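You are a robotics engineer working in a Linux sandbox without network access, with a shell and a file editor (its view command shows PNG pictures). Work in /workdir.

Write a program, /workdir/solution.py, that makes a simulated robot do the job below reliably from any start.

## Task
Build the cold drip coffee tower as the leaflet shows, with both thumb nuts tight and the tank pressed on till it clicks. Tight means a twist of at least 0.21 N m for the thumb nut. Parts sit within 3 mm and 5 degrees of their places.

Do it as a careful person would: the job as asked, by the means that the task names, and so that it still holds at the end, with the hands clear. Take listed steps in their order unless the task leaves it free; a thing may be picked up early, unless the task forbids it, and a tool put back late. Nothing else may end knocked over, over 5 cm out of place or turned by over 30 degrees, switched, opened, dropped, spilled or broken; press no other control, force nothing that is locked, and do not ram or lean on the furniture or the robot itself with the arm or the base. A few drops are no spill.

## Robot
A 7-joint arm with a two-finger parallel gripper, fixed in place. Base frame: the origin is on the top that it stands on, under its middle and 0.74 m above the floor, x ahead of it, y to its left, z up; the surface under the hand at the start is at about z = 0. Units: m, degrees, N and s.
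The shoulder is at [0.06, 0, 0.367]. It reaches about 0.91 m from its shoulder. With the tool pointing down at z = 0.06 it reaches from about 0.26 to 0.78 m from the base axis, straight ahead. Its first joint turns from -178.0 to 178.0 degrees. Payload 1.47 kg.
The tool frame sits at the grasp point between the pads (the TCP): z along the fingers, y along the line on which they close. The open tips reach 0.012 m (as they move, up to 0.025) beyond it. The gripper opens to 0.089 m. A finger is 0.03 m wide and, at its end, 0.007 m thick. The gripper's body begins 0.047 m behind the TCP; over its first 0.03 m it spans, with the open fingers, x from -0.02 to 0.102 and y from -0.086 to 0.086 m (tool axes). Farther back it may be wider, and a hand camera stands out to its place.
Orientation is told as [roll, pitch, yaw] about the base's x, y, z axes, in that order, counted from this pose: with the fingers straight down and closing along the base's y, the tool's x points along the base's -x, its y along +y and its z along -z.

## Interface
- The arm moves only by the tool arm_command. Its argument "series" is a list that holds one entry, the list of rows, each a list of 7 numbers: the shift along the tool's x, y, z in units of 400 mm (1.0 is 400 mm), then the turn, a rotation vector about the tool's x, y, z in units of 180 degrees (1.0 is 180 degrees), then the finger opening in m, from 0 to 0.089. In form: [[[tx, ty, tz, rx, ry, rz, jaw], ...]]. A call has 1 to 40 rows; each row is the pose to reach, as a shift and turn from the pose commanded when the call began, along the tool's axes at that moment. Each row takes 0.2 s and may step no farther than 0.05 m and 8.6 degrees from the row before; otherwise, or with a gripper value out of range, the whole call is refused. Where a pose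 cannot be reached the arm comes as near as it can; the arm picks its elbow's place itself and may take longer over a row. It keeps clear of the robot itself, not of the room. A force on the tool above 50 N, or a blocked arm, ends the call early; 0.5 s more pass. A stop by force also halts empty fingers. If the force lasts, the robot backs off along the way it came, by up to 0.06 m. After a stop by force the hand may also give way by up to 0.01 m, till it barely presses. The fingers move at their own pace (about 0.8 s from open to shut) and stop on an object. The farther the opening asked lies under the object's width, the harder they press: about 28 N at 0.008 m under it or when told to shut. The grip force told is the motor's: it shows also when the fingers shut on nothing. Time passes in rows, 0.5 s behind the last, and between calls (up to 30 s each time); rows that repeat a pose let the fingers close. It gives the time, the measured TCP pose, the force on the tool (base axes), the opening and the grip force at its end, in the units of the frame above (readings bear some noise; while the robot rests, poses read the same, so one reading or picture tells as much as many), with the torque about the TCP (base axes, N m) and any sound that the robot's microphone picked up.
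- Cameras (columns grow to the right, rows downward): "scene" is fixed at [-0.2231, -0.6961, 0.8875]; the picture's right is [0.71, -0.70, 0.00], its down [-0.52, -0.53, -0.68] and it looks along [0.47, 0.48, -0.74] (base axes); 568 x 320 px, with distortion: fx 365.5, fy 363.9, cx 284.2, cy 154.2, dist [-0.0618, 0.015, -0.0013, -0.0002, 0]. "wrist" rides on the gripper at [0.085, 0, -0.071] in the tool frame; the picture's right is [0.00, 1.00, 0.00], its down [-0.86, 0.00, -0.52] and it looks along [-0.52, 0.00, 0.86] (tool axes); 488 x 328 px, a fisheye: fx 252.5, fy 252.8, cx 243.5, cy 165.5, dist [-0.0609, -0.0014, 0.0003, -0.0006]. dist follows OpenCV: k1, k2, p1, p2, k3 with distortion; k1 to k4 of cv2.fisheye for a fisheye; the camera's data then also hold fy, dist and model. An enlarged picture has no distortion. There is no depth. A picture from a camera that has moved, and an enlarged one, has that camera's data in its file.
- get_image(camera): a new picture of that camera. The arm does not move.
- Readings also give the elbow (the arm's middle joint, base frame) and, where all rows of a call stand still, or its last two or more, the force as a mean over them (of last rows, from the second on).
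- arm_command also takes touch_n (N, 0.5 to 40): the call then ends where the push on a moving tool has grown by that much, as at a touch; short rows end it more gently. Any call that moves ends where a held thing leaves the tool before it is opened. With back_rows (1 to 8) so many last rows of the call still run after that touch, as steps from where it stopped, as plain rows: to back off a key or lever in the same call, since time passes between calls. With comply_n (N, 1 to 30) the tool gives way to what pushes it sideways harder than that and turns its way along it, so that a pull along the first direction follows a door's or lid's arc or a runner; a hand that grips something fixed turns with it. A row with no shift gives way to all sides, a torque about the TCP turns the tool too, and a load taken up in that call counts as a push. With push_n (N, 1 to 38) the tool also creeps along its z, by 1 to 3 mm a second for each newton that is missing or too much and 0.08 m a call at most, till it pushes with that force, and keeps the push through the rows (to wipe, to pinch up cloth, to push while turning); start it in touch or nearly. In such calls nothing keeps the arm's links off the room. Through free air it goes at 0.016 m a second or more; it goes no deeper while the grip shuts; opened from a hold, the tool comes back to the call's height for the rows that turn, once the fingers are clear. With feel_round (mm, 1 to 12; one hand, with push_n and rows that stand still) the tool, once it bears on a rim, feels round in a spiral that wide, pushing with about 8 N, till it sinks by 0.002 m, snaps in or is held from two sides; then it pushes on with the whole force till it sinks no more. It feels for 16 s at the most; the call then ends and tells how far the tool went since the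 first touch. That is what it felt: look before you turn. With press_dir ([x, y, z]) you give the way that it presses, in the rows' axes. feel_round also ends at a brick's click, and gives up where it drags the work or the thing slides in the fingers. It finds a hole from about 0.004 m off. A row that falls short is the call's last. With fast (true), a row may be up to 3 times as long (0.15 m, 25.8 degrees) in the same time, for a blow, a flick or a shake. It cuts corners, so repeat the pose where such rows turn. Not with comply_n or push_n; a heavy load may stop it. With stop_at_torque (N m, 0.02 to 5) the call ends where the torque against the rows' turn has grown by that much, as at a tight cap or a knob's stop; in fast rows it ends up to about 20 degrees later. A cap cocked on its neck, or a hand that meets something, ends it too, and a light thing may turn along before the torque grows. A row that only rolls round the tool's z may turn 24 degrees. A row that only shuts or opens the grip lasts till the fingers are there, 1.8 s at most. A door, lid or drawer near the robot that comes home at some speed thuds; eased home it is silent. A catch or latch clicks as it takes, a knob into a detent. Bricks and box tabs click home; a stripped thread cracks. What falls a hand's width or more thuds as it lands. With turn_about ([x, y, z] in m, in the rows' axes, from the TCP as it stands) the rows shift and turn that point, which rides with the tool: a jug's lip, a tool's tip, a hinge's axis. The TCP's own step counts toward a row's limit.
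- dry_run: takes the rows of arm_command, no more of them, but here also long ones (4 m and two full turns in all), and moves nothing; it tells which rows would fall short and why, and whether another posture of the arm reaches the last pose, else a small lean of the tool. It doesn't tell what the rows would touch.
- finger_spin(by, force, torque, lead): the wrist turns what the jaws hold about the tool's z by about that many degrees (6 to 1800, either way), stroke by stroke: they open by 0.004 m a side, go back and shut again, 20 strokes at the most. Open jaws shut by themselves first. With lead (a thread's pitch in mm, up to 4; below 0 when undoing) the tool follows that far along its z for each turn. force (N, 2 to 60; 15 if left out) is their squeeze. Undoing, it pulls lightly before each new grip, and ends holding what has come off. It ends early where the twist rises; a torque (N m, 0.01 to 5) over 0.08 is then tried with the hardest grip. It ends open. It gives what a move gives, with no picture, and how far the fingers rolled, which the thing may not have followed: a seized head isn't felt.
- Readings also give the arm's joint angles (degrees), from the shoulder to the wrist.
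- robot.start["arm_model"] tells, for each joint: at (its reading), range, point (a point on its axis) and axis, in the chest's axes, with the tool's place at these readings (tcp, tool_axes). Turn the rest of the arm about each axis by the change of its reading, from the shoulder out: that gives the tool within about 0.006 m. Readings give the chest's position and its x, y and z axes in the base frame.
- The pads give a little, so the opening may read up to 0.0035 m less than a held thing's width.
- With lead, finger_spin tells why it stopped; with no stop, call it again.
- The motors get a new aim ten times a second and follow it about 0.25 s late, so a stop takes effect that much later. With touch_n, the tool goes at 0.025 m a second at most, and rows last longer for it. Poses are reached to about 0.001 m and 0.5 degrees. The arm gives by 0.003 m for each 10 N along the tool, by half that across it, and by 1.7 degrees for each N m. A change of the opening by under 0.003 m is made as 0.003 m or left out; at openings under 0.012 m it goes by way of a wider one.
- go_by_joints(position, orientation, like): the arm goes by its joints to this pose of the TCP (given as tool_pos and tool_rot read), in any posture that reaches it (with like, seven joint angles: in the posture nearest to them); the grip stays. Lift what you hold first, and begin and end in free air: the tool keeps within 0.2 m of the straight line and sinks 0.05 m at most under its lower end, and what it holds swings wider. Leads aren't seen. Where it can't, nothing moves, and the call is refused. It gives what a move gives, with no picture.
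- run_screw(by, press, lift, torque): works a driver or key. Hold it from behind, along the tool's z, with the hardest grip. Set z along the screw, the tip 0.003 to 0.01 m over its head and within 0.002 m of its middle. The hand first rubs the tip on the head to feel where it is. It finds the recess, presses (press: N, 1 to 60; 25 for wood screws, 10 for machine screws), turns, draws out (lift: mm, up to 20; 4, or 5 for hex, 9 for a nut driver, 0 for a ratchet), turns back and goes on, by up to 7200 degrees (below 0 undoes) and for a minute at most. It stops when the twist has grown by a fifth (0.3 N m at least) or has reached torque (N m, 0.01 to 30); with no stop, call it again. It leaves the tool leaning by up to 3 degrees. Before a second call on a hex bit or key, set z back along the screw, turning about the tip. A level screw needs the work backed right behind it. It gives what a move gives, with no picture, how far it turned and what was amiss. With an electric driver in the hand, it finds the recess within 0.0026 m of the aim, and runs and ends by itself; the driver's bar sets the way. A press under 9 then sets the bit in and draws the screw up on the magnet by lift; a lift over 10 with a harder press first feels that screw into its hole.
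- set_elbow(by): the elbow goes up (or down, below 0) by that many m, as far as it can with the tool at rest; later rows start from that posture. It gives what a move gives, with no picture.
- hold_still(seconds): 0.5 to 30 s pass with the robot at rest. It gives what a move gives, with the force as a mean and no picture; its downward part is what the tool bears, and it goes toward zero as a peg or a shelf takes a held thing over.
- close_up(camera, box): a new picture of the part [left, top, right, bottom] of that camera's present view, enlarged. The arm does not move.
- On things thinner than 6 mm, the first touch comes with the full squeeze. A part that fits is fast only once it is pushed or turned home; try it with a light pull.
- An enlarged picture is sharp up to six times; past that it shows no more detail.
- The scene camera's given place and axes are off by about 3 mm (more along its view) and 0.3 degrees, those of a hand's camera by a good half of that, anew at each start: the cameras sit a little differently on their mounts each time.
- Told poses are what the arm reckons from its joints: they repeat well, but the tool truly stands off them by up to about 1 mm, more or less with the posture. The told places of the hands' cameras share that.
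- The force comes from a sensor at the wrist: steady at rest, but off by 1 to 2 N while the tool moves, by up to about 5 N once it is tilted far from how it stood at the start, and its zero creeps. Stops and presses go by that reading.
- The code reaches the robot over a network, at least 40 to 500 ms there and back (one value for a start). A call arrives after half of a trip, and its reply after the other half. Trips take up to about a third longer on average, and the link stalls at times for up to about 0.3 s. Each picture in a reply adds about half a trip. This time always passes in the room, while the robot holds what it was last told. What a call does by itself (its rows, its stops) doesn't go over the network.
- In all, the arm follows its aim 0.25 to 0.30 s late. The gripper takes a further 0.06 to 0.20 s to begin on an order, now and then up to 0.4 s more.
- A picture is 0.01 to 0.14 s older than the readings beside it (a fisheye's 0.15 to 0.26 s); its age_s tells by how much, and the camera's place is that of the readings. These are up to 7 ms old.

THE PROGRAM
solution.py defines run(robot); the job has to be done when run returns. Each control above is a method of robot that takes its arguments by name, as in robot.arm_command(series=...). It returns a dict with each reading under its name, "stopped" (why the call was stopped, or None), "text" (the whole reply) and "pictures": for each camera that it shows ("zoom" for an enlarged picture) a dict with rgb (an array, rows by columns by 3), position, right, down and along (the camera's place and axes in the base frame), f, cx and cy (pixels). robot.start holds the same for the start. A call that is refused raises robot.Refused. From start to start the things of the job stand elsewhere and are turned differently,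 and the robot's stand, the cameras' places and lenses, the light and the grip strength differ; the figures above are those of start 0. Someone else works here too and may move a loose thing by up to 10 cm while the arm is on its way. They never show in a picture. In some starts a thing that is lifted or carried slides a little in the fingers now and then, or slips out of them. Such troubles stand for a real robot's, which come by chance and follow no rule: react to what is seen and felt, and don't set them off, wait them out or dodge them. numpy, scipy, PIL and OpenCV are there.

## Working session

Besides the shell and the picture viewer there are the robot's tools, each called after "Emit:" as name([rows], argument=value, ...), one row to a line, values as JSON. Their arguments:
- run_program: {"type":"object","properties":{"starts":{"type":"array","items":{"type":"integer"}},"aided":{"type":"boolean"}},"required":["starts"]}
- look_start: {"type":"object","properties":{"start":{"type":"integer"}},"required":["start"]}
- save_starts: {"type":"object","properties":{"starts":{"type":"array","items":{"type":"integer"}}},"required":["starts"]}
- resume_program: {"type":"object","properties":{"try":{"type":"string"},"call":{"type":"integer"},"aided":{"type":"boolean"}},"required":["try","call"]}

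Start 0 reads:
time_s: 0.0
tool_pos: [0.2327, -0.3296, 0.3154]
tool_rot: [0.0, 0.0, 0.1]
contact_force: [0.0, 0.0, 0.0]
moment: [0.0, 0.0, 0.0]
opening: 0.0888
grip_force: 0.0
joint angles: [-66.8, -18.0, 4.2, 137.3, 1.5, 60.7, 116.4]
elbow: [0.047, 0.0389, 0.6619]
chest position: [0.0, -0.0001, 0.367]
chest axes: [[1.0, 0.0004, 0.0], [-0.0004, 1.0, 0.0], [0.0, 0.0, 1.0]]
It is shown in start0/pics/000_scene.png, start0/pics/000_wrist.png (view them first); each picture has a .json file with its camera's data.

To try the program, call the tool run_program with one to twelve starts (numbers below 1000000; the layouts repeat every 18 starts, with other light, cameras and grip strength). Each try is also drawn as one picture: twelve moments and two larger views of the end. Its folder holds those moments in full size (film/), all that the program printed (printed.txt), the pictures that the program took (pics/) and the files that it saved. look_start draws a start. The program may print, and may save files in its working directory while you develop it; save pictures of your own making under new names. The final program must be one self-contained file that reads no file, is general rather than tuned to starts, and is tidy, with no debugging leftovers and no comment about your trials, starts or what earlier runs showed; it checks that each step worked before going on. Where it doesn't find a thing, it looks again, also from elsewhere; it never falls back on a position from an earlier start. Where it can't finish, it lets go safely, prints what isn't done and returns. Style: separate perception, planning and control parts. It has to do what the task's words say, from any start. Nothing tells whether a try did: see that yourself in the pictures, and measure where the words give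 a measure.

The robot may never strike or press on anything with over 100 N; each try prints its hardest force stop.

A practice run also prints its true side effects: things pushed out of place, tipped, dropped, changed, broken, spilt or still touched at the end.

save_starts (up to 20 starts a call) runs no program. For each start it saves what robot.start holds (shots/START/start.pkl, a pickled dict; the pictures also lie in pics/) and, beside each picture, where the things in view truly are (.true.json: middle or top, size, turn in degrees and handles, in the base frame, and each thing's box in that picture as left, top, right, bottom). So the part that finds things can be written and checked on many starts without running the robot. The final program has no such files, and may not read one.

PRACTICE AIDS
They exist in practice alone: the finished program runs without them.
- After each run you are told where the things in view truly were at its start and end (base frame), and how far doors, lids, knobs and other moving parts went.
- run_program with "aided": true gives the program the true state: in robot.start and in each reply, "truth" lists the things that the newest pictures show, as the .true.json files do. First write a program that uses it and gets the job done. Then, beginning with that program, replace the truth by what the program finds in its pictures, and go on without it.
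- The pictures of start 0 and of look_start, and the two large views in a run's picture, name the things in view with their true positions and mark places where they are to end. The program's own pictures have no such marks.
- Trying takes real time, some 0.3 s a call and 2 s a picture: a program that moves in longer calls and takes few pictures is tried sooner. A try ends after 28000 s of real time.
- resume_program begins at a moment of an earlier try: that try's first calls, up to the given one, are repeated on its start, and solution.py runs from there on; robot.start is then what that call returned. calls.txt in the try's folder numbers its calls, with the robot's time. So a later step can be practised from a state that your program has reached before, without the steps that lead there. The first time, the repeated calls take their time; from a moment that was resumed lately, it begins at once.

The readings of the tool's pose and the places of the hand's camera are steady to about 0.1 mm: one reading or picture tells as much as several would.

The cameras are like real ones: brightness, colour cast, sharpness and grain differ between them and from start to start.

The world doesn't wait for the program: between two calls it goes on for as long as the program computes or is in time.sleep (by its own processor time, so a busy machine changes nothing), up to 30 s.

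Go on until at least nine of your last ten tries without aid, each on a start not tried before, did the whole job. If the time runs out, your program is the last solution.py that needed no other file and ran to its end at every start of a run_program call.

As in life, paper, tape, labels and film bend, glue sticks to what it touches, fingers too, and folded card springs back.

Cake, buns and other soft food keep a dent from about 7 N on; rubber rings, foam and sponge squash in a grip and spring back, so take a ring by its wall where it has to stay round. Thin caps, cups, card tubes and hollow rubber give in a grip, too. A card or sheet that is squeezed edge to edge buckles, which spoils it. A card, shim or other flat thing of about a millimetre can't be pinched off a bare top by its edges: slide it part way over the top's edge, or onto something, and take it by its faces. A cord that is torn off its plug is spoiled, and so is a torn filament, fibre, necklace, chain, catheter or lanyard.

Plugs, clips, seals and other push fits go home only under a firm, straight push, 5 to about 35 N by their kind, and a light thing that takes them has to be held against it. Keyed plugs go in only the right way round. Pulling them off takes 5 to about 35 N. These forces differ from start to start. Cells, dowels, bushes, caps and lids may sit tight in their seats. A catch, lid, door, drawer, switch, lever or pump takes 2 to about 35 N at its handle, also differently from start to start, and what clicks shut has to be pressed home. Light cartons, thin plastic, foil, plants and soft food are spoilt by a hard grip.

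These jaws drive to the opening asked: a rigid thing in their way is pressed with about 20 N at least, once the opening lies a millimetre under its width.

```bash
cd /workdir; ls -laR . | head -50; cat start0/pics/*.json; nproc; free -g; python3 -c "import cv2, scipy, numpy; print(cv2.__version__, scipy.__version__, numpy.__version__)"
```

```text
.:
total 16
drwxr-xr-x  4 agent agent 4096 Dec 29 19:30 .
drwxr-xr-x 22 root  root  4096 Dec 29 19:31 ..
drwxr-xr-x  2 agent agent 4096 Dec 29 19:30 pics
drwxr-xr-x  3 agent agent 4096 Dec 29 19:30 start0

./pics:
total 8
drwxr-xr-x 2 agent agent 4096 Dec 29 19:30 .
drwxr-xr-x 4 agent agent 4096 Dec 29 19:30 ..

./start0:
total 12
drwxr-xr-x 3 agent agent 4096 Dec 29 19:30 .
drwxr-xr-x 4 agent agent 4096 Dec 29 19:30 ..
drwxr-xr-x 2 agent agent 4096 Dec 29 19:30 pics

./start0/pics:
total 540
drwxr-xr-x 2 agent agent   4096 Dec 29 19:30 .
drwxr-xr-x 3 agent agent   4096 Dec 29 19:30 ..
-rw-r--r-- 1 agent agent    277 Jan  1  1970 000_scene.json
-rw-r--r-- 1 agent agent 294212 Jan  1  1970 000_scene.png
-rw-r--r-- 1 agent agent    274 Jan  1  1970 000_wrist.json
-rw-r--r-- 1 agent agent 239713 Jan  1  1970 000_wrist.png
{"position": [-0.2231, -0.6961, 0.8875], "right": [0.7145, -0.6996, 0.0], "down": [-0.5155, -0.5265, -0.676], "along": [0.4729, 0.483, -0.7369], "f": 365.5, "cx": 284.2, "cy": 154.2, "fy": 363.9, "dist": [-0.0618, 0.015, -0.0013, -0.0002, 0], "model": "radial", "age_s": 0.029}{"position": [0.1479, -0.3293, 0.3855], "right": [-0.0009, 1.0, 0.0003], "down": [0.8566, 0.0007, 0.5159], "along": [0.5159, 0.0007, -0.8566], "f": 252.5, "cx": 243.5, "cy": 165.5, "fy": 252.8, "dist": [-0.0609, -0.0014, 0.0003, -0.0006], "model": "fisheye", "age_s": 0.237}2
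               total        used        free      shared  buff/cache   available
Mem:               3           0           3           0           0           3
Swap:              0           0           0
4.12.0 1.16.1 2.3.5
```

View /workdir/start0/pics/000_scene.png

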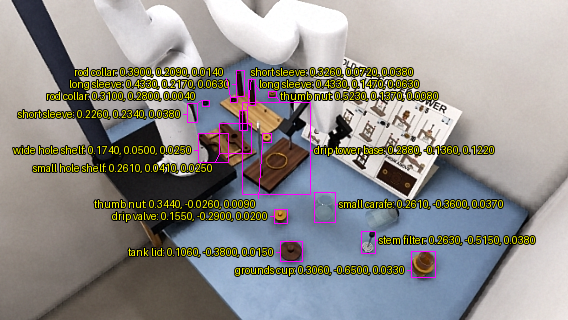

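View /workdir/start0/pics/000_wrist.png

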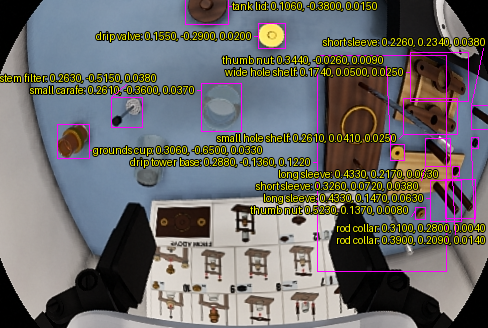

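Emit:
save_starts(starts=[0,1,2,3,4,5,6,7,8,9,10,11,12,13,14,15,16,17])

```text
shots/0: start.pkl, pics/000_scene.true.json, pics/000_wrist.true.json
shots/1: start.pkl, pics/000_scene.true.json, pics/000_wrist.true.json
shots/2: start.pkl, pics/000_scene.true.json, pics/000_wrist.true.json
shots/3: start.pkl, pics/000_scene.true.json, pics/000_wrist.true.json
shots/4: start.pkl, pics/000_scene.true.json, pics/000_wrist.true.json
shots/5: start.pkl, pics/000_scene.true.json, pics/000_wrist.true.json
shots/6: start.pkl, pics/000_scene.true.json, pics/000_wrist.true.json
shots/7: start.pkl, pics/000_scene.true.json, pics/000_wrist.true.json
shots/8: start.pkl, pics/000_scene.true.json, pics/000_wrist.true.json
shots/9: start.pkl, pics/000_scene.true.json, pics/000_wrist.true.json
shots/10: start.pkl, pics/000_scene.true.json, pics/000_wrist.true.json
shots/11: start.pkl, pics/000_scene.true.json, pics/000_wrist.true.json
shots/12: start.pkl, pics/000_scene.true.json, pics/000_wrist.true.json
shots/13: start.pkl, pics/000_scene.true.json, pics/000_wrist.true.json
shots/14: start.pkl, pics/000_scene.true.json, pics/000_wrist.true.json
shots/15: start.pkl, pics/000_scene.true.json, pics/000_wrist.true.json
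shots/16: start.pkl, pics/000_scene.true.json, pics/000_wrist.true.json
shots/17: start.pkl, pics/000_scene.true.json, pics/000_wrist.true.json
```

Emit:
look_start(start=1)

```text
time_s: 0.0
tool_pos: [0.5087, -0.0241, 0.3255]
tool_rot: [-0.1, -0.1, -0.1]
contact_force: [0.0, 0.0, 0.0]
moment: [0.0, 0.0, 0.0]
opening: 0.0889
grip_force: 0.1
joint angles: [-90.0, 39.2, 102.4, 118.7, -39.8, 75.3, -152.2]
elbow: [0.111, -0.1759, 0.6009]
chest position: [-0.0, -0.0001, 0.367]
chest axes: [[1.0, 0.0004, 0.0], [-0.0004, 1.0, 0.0], [0.0, 0.0, 1.0]]
pictures: runs/002_start1/pics/000_scene.png, runs/002_start1/pics/000_wrist.png
```

```bash
cd /workdir; ls -R shots/0 runs; cat shots/0/pics/000_scene.true.json; echo; python3 -c "
import pickle
s=pickle.load(open('shots/0/start.pkl','rb'))
for k,v in s.items():
    if k!='pictures': print(k,':',v)
for k,v in s['pictures'].items():
    print(k,{a:(b if a!='rgb' else b.shape) for a,b in v.items()})
"
```

```text
runs:
002_start1

runs/002_start1:
pics

runs/002_start1/pics:
000_scene.json
000_scene.png
000_wrist.json
000_wrist.png

shots/0:
pics
start.pkl

shots/0/pics:
000_scene.json
000_scene.png
000_scene.true.json
000_wrist.json
000_wrist.png
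000_wrist.true.json
{"time_s": 0.0, "things": [{"name": "drip tower base", "centre": [0.288, -0.136, 0.122], "size": [0.2, 0.112, 0.243], "yaw": 6.0, "tilt": 0, "foot_top_z": [0.0, 0.243], "box": [242, 102, 310, 194]}, {"name": "long sleeve", "centre": [0.433, 0.217, 0.063], "size": [0.021, 0.021, 0.105], "yaw": -90.0, "tilt": 0, "foot_top_z": [0.01, 0.115], "box": [236, 70, 244, 96]}, {"name": "short sleeve", "centre": [0.226, 0.234, 0.038], "size": [0.021, 0.021, 0.075], "yaw": 131.0, "tilt": 0, "foot_top_z": [0.0, 0.075], "box": [187, 103, 197, 122]}, {"name": "rod collar", "centre": [0.31, 0.28, 0.004], "size": [0.024, 0.024, 0.008], "yaw": 12.0, "tilt": 0, "foot_top_z": [0.0, 0.008], "box": [202, 100, 209, 106]}, {"name": "long sleeve", "centre": [0.433, 0.147, 0.063], "size": [0.021, 0.021, 0.105], "yaw": -90.0, "tilt": 0, "foot_top_z": [0.01, 0.115], "box": [248, 79, 255, 105]}, {"name": "short sleeve", "centre": [0.326, 0.072, 0.038], "size": [0.021, 0.021, 0.075], "yaw": -84.0, "tilt": 0, "foot_top_z": [0.0, 0.075], "box": [239, 110, 247, 130]}, {"name": "rod collar", "centre": [0.39, 0.209, 0.014], "size": [0.024, 0.024, 0.008], "yaw": 26.0, "tilt": 0, "foot_top_z": [0.01, 0.018], "box": [230, 97, 237, 102]}, {"name": "wide hole shelf", "centre": [0.174, 0.05, 0.025], "size": [0.168, 0.058, 0.01], "yaw": -96.0, "tilt": 0, "foot_top_z": [0.02, 0.03], "box": [198, 133, 228, 162]}, {"name": "small hole shelf", "centre": [0.261, 0.041, 0.025], "size": [0.168, 0.058, 0.01], "yaw": -96.0, "tilt": 0, "foot_top_z": [0.02, 0.03], "box": [219, 123, 251, 153]}, {"name": "small carafe", "centre": [0.261, -0.36, 0.037], "size": [0.056, 0.056, 0.075], "yaw": 158.0, "tilt": 0, "foot_top_z": [0.0, 0.075], "box": [314, 192, 335, 222]}, {"name": "grounds cup", "centre": [0.306,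 -0.65, 0.033], "size": [0.051, 0.051, 0.066], "yaw": -175.0, "tilt": 0, "foot_top_z": [0.0, 0.066], "box": [411, 251, 435, 277]}, {"name": "stem filter", "centre": [0.263, -0.515, 0.038], "size": [0.031, 0.031, 0.076], "yaw": 104.0, "tilt": 0, "foot_top_z": [0.0, 0.076], "box": [361, 231, 375, 253]}, {"name": "drip valve", "centre": [0.155, -0.29, 0.02], "size": [0.036, 0.036, 0.04], "yaw": -180.0, "tilt": 0, "foot_top_z": [0.0, 0.04], "box": [274, 209, 287, 223]}, {"name": "tank lid", "centre": [0.106, -0.38, 0.015], "size": [0.058, 0.058, 0.029], "yaw": 102.0, "tilt": 0, "foot_top_z": [0.0, 0.029], "box": [280, 241, 302, 261]}, {"name": "thumb nut", "centre": [0.523, 0.137, 0.008], "size": [0.03, 0.03, 0.015], "yaw": -123.0, "tilt": 0, "foot_top_z": [0.0, 0.015], "box": [268, 91, 276, 97]}, {"name": "thumb nut", "centre": [0.344, -0.026, 0.009], "size": [0.03, 0.03, 0.015], "yaw": -122.0, "tilt": 14, "foot_top_z": [-0.003, 0.022], "box": [262, 133, 271, 142]}]}
stopped : None
text : time_s: 0.0
tool_pos: [0.2327, -0.3296, 0.3154]
tool_rot: [0.0, 0.0, 0.1]
contact_force: [0.0, 0.0, 0.0]
moment: [0.0, 0.0, 0.0]
opening: 0.0888
grip_force: 0.0
joint angles: [-66.8, -18.0, 4.2, 137.3, 1.5, 60.7, 116.4]
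elbow: [0.047, 0.0389, 0.6619]
chest position: [0.0, -0.0001, 0.367]
chest axes: [[1.0, 0.0004, 0.0], [-0.0004, 1.0, 0.0], [0.0, 0.0, 1.0]]
time_s : 0.0
tool_pos : [0.2327, -0.3296, 0.3154]
tool_rot : [0.0, 0.0, 0.1]
contact_force : [0.0, 0.0, 0.0]
moment : [0.0, 0.0, 0.0]
opening : 0.0888
grip_force : 0.0
joint angles : [-66.8, -18.0, 4.2, 137.3, 1.5, 60.7, 116.4]
elbow : [0.047, 0.0389, 0.6619]
chest position : [0.0, -0.0001, 0.367]
chest axes : [[1.0, 0.0004, 0.0], [-0.0004, 1.0, 0.0], [0.0, 0.0, 1.0]]
arm_model : {'at': [-66.84, -18.05, 4.17, 137.27, 1.47, 60.74, 116.36], 'range': [[-175.0, 175.0], [-116.0, 118.0], [-175.0, 175.0], [-3.0, 181.0], [-175.0, 175.0], [-95.0, 178.0], [-175.0, 175.0]], 'point': [[0.06, 0.0, 0.0], [0.06, 0.0, 0.0], [0.0243, 0.0835, 0.2786], [0.0474, 0.0392, 0.2948], [0.1989, -0.2615, 0.195], [0.1989, -0.2615, 0.195], [0.2327, -0.3295, 0.098]], 'axis': [[0.0, 0.0, 1.0], [0.9194, 0.3934, 0.0], [-0.1219, 0.2848, 0.9508], [0.8897, 0.4559, -0.0225], [0.388, -0.7814, -0.4887], [0.8956, 0.4449, -0.0002], [-0.0002, -0.0001, -1.0]], 'slides': [False, False, False, False, False, False, False], 'tcp': [0.2327, -0.3295, -0.0518], 'tool_axes': [[-1.0, -0.0009, 0.0002], [-0.0009, 1.0, -0.0001], [-0.0002, -0.0001, -1.0]]}
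scene {'position': array([-0.2231, -0.6961,  0.8875]), 'right': array([ 0.7145, -0.6996,  0.    ]), 'down': array([-0.5155, -0.5265, -0.676 ]), 'along': array([ 0.4729,  0.483 , -0.7369]), 'f': 365.5, 'cx': 284.2, 'cy': 154.2, 'fy': 363.9, 'dist': array([-0.0618,  0.015 , -0.0013, -0.0002,  0.    ]), 'model': 'radial', 'age_s': 0.029, 'rgb': (320, 568, 3)}
wrist {'position': array([ 0.1479, -0.3293,  0.3855]), 'right': array([-9.e-04,  1.e+00,  3.e-04]), 'down': array([8.566e-01, 7.000e-04, 5.159e-01]), 'along': array([ 5.159e-01,  7.000e-04, -8.566e-01]), 'f': 252.5, 'cx': 243.5, 'cy': 165.5, 'fy': 252.8, 'dist': array([-0.0609, -0.0014,  0.0003, -0.0006]), 'model': 'fisheye', 'age_s': 0.237, 'rgb': (328, 488, 3)}
```

View /workdir/runs/002_start1/pics/000_scene.png

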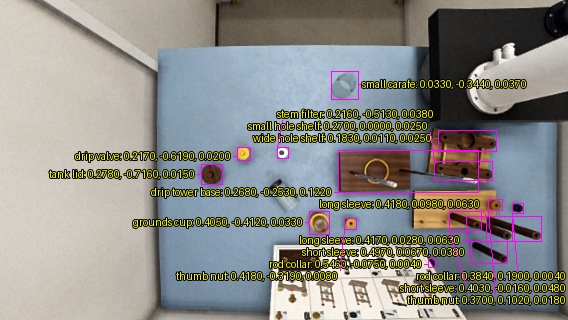

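```bash
cd /workdir; mkdir -p dev; cat > dev/sheet.py <<'E'
import pickle, numpy as np, cv2, json
for cam in ['scene','wrist']:
  for part in range(3):
    ims=[]
    for i in range(part*6,part*6+6):
        s=pickle.load(open(f'shots/{i}/start.pkl','rb'))
        im=s['pictures'][cam]['rgb'][...,::-1].copy()
        im=cv2.resize(im,None,fx=1.4,fy=1.4,interpolation=cv2.INTER_CUBIC)
        cv2.putText(im,str(i),(5,25),0,0.9,(0,0,255),2)
        ims.append(im)
    cv2.imwrite(f'dev/sheet_{cam}{part}.png',np.vstack([np.hstack(ims[k*2:k*2+2]) for k in range(3)]))
for i in range(18):
    s=pickle.load(open(f'shots/{i}/start.pkl','rb'))
    p=s['pictures']['scene']; w=s['pictures']['wrist']
    print(i,s['tool_pos'],s['tool_rot'],p['position'],p['along'],p['f'],p['rgb'].shape,w['f'],w['rgb'].shape, s['chest position'])
E
python3 dev/sheet.py
cat > solution.py <<'E'
import numpy as np
def run(robot):
    r=robot.close_up(camera='scene', box=[320,50,480,200])
    print(r['text']); print({k:(v if k!='rgb' else v.shape) for k,v in r['pictures']['zoom'].items()})
    r=robot.close_up(camera='wrist', box=[130,190,360,328])
    print(r['text']); print({k:(v if k!='rgb' else v.shape) for k,v in r['pictures']['zoom'].items()})
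    r=robot.close_up(camera='wrist', box=[130,190,250,328])
    r=robot.close_up(camera='wrist', box=[240,190,360,328])
    r=robot.close_up(camera='scene', box=[180,60,330,210])
    r=robot.close_up(camera='scene', box=[260,180,450,290])
    print([a for a in dir(robot) if not a.startswith('_')])
E
```

```text
0 [0.2327, -0.3296, 0.3154] [0.0, 0.0, 0.1] [-0.2231 -0.6961  0.8875] [ 0.4729  0.483  -0.7369] 365.5 (320, 568, 3) 252.5 (328, 488, 3) [0.0, -0.0001, 0.367]
1 [0.5087, -0.0241, 0.3255] [-0.1, -0.1, -0.1] [ 0.22   -0.5     0.5502] [ 0.0036 -0.0149 -0.9999] 193.1 (320, 568, 3) 252.5 (328, 488, 3) [-0.0, -0.0001, 0.367]
2 [0.4293, 0.1206, 0.3172] [0.0, -0.1, 0.2] [ 0.22   -0.5     0.5502] [-0.1099  0.5143 -0.8505] 193.1 (320, 568, 3) 252.5 (328, 488, 3) [0.0002, -0.0001, 0.3669]
3 [0.4629, -0.0109, 0.3354] [0.0, 0.0, 0.1] [ 0.0437 -0.2477  1.0541] [ 0.2012  0.132  -0.9706] 318.4 (320, 568, 3) 252.5 (328, 488, 3) [-0.0002, 0.0, 0.3671]
4 [0.0886, -0.4428, 0.3186] [0.1, 0.0, 0.0] [-6.0000e-04 -4.0980e-01  1.0745e+00] [ 0.3126  0.109  -0.9436] 317.7 (320, 568, 3) 252.5 (328, 488, 3) [0.0002, -0.0, 0.367]
5 [0.4532, -0.0939, 0.3141] [0.1, 0.0, 0.1] [ 0.0165 -0.3071  1.0949] [ 0.2451  0.1076 -0.9635] 401.5 (320, 568, 3) 252.5 (328, 488, 3) [-0.0002, -0.0001, 0.3671]
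6 [0.4539, 0.0918, 0.279] [0.0, 0.0, 0.0] [ 0.05   -0.65    0.7101] [ 0.5866  0.2154 -0.7807] 283.2 (320, 568, 3) 252.5 (328, 488, 3) [0.0001, 0.0002, 0.367]
7 [0.3649, 0.1417, 0.2803] [0.0, 0.0, 0.0] [ 0.22   -0.5     0.5502] [-0.1276  0.5761 -0.8073] 198.1 (320, 568, 3) 252.5 (328, 488, 3) [-0.0, -0.0001, 0.3671]
8 [0.477, 0.0024, 0.3138] [0.0, 0.0, 0.0] [-0.0136  0.2962  1.1491] [ 0.2878 -0.1488 -0.946 ] 404.1 (320, 568, 3) 252.5 (328, 488, 3) [-0.0001, 0.0001, 0.367]
9 [0.4546, 0.0869, 0.2692] [0.0, 0.0, 0.0] [ 0.22   -0.5     0.7102] [ 0.0625  0.4171 -0.9067] 215.5 (320, 568, 3) 252.5 (328, 488, 3) [-0.0, 0.0001, 0.367]
10 [0.4021, 0.3149, 0.335] [0.0, 0.0, 0.0] [0.05   0.5    0.7101] [-0.0581 -0.4969 -0.8659] 193.1 (320, 568, 3) 252.5 (328, 488, 3) [-0.0, -0.0001, 0.367]
11 [0.4583, -0.0658, 0.3202] [0.0, 0.0, 0.1] [-0.0684 -0.0334  1.0907] [ 0.2743 -0.1883 -0.943 ] 331.8 (320, 568, 3) 252.5 (328, 488, 3) [-0.0001, -0.0, 0.367]
12 [0.2506, -0.2765, 0.2997] [0.0, 0.0, 0.0] [ 0.4    -0.65    0.5502] [-0.1614  0.4783 -0.8632] 193.1 (320, 568, 3) 252.5 (328, 488, 3) [0.0, -0.0, 0.3669]
13 [0.3912, 0.0062, 0.3537] [-0.1, 0.1, 0.0] [0.0147 0.2763 1.0778] [ 0.1047 -0.276  -0.9554] 326.8 (320, 568, 3) 252.5 (328, 488, 3) [0.0002, -0.0001, 0.3669]
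14 [0.1661, -0.3886, 0.3167] [0.0, 0.0, -0.4] [0.1668 0.1699 1.1343] [ 0.1549 -0.2219 -0.9627] 421.2 (320, 568, 3) 252.5 (328, 488, 3) [-0.0002, 0.0002, 0.367]
15 [0.3803, 0.094, 0.2704] [0.0, 0.0, 0.1] [-0.1057 -0.67    0.8321] [ 0.3943  0.48   -0.7837] 348.1 (320, 568, 3) 252.5 (328, 488, 3) [0.0, -0.0, 0.367]
16 [0.25, 0.295, 0.3195] [-0.1, 0.0, 0.1] [0.4    0.65   0.5502] [ 0.2744 -0.5751 -0.7707] 199.6 (320, 568, 3) 252.5 (328, 488, 3) [-0.0, 0.0001, 0.3669]
17 [0.2591, -0.4423, 0.2973] [0.0, 0.0, 0.0] [-0.481  -0.2798  0.8828] [ 0.6012  0.1027 -0.7925] 402.1 (320, 568, 3) 252.5 (328, 488, 3) [0.0001, 0.0001, 0.3669]
```

Emit:
run_program(starts=[0], aided=true)

```text
start 0: the program ran to its end; ended at 2 s after 6 calls; force stops 0; side effects: none; picture: runs/003_start0/film.png
truly, at the start (base frame, m): drip tower base middle [0.288, -0.136, 0.122], turned 6.0 degrees; long sleeve middle [0.433, 0.217, 0.063], turned -90.0 degrees; short sleeve middle [0.226, 0.234, 0.038], turned 131.0 degrees; rod collar middle [0.31, 0.28, 0.004], turned 12.0 degrees; long sleeve middle [0.433, 0.147, 0.063], turned -90.0 degrees; short sleeve middle [0.326, 0.072, 0.038], turned -84.0 degrees; rod collar middle [0.39, 0.209, 0.014], turned 26.0 degrees; wide hole shelf middle [0.174, 0.05, 0.025], turned -96.0 degrees; small hole shelf middle [0.261, 0.041, 0.025], turned -96.0 degrees; small carafe middle [0.261, -0.36, 0.037], turned 158.0 degrees; grounds cup middle [0.306, -0.65, 0.033], turned -175.0 degrees; stem filter middle [0.263, -0.515, 0.038], turned 104.0 degrees; drip valve middle [0.155, -0.29, 0.02], turned -180.0 degrees; tank lid middle [0.106, -0.38, 0.015], turned 102.0 degrees; thumb nut middle [0.523, 0.137, 0.008], turned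 -123.0 degrees; thumb nut middle [0.344, -0.026, 0.009], turned -122.0 degrees
truly, at the end (base frame, m): drip tower base middle [0.288, -0.136, 0.122], turned 6.0 degrees; long sleeve middle [0.433, 0.217, 0.063], turned -90.0 degrees; short sleeve middle [0.226, 0.234, 0.038], turned 131.0 degrees; rod collar middle [0.31, 0.28, 0.004], turned 12.0 degrees; long sleeve middle [0.433, 0.147, 0.063], turned -90.0 degrees; short sleeve middle [0.326, 0.072, 0.038], turned -84.0 degrees; rod collar middle [0.39, 0.209, 0.014], turned 26.0 degrees; wide hole shelf middle [0.174, 0.05, 0.025], turned -96.0 degrees; small hole shelf middle [0.261, 0.041, 0.025], turned -96.0 degrees; small carafe middle [0.261, -0.36, 0.037], turned 158.0 degrees; grounds cup middle [0.306, -0.65, 0.033], turned -175.0 degrees; stem filter middle [0.263, -0.515, 0.038], turned 104.0 degrees; drip valve middle [0.155, -0.29, 0.02], turned -180.0 degrees; tank lid middle [0.106, -0.38, 0.015], turned 102.0 degrees; thumb nut middle [0.523, 0.137, 0.008], turned -123.0 degrees; thumb nut middle [0.344, -0.026, 0.009], turned -122.0 degrees
2.08 times; it has an f, cx and cy of its own
{'position': array([-0.2231, -0.6961,  0.8875]), 'right': array([ 0.7145, -0.6996,  0.    ]), 'down': array([-0.5155, -0.5265, -0.676 ]), 'along': array([ 0.4729,  0.483 , -0.7369]), 'f': 758.5, 'cx': 39.1, 'cy': 221.4, 'age_s': 0.035, 'rgb': (319, 568, 3)}
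1.55 times; it has an f, cx and cy of its own
{'position': array([ 0.1477, -0.3294,  0.3855]), 'right': array([-5.e-04,  1.e+00,  3.e-04]), 'down': array([8.566e-01, 4.000e-04, 5.160e-01]), 'along': array([ 5.160e-01,  5.000e-04, -8.566e-01]), 'f': 392.0, 'cx': 239.7, 'cy': 51.9, 'age_s': 0.226, 'rgb': (488, 488, 3)}
['Refused', 'start']
```

```bash
cd /workdir; ls -R runs/003_start0; cat runs/003_start0/printed.txt runs/003_start0/calls.txt
```

```text
runs/003_start0:
calls.txt
film
film.png
pics
printed.txt
solution.py

runs/003_start0/film:
00_0s.png
01_0s.png
02_0s.png
03_0s.png
04_0s.png
05_0s.png
06_2s.png
07_2s.png
08_2s.png
09_2s.png
10_2s.png
11_2s.png

runs/003_start0/pics:
000_scene.json
000_scene.png
000_wrist.json
000_wrist.png
001_zoom.json
001_zoom.png
002_zoom.json
002_zoom.png
003_zoom.json
003_zoom.png
004_zoom.json
004_zoom.png
005_zoom.json
005_zoom.png
006_zoom.json
006_zoom.png
2.08 times; it has an f, cx and cy of its own
{'position': array([-0.2231, -0.6961,  0.8875]), 'right': array([ 0.7145, -0.6996,  0.    ]), 'down': array([-0.5155, -0.5265, -0.676 ]), 'along': array([ 0.4729,  0.483 , -0.7369]), 'f': 758.5, 'cx': 39.1, 'cy': 221.4, 'age_s': 0.035, 'rgb': (319, 568, 3)}
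1.55 times; it has an f, cx and cy of its own
{'position': array([ 0.1477, -0.3294,  0.3855]), 'right': array([-5.e-04,  1.e+00,  3.e-04]), 'down': array([8.566e-01, 4.000e-04, 5.160e-01]), 'along': array([ 5.160e-01,  5.000e-04, -8.566e-01]), 'f': 392.0, 'cx': 239.7, 'cy': 51.9, 'age_s': 0.226, 'rgb': (488, 488, 3)}
['Refused', 'start']
1 0.1 s close_up
2 0.5 s close_up
3 0.8 s close_up
4 1.2 s close_up
5 1.6 s close_up
6 1.9 s close_up
```

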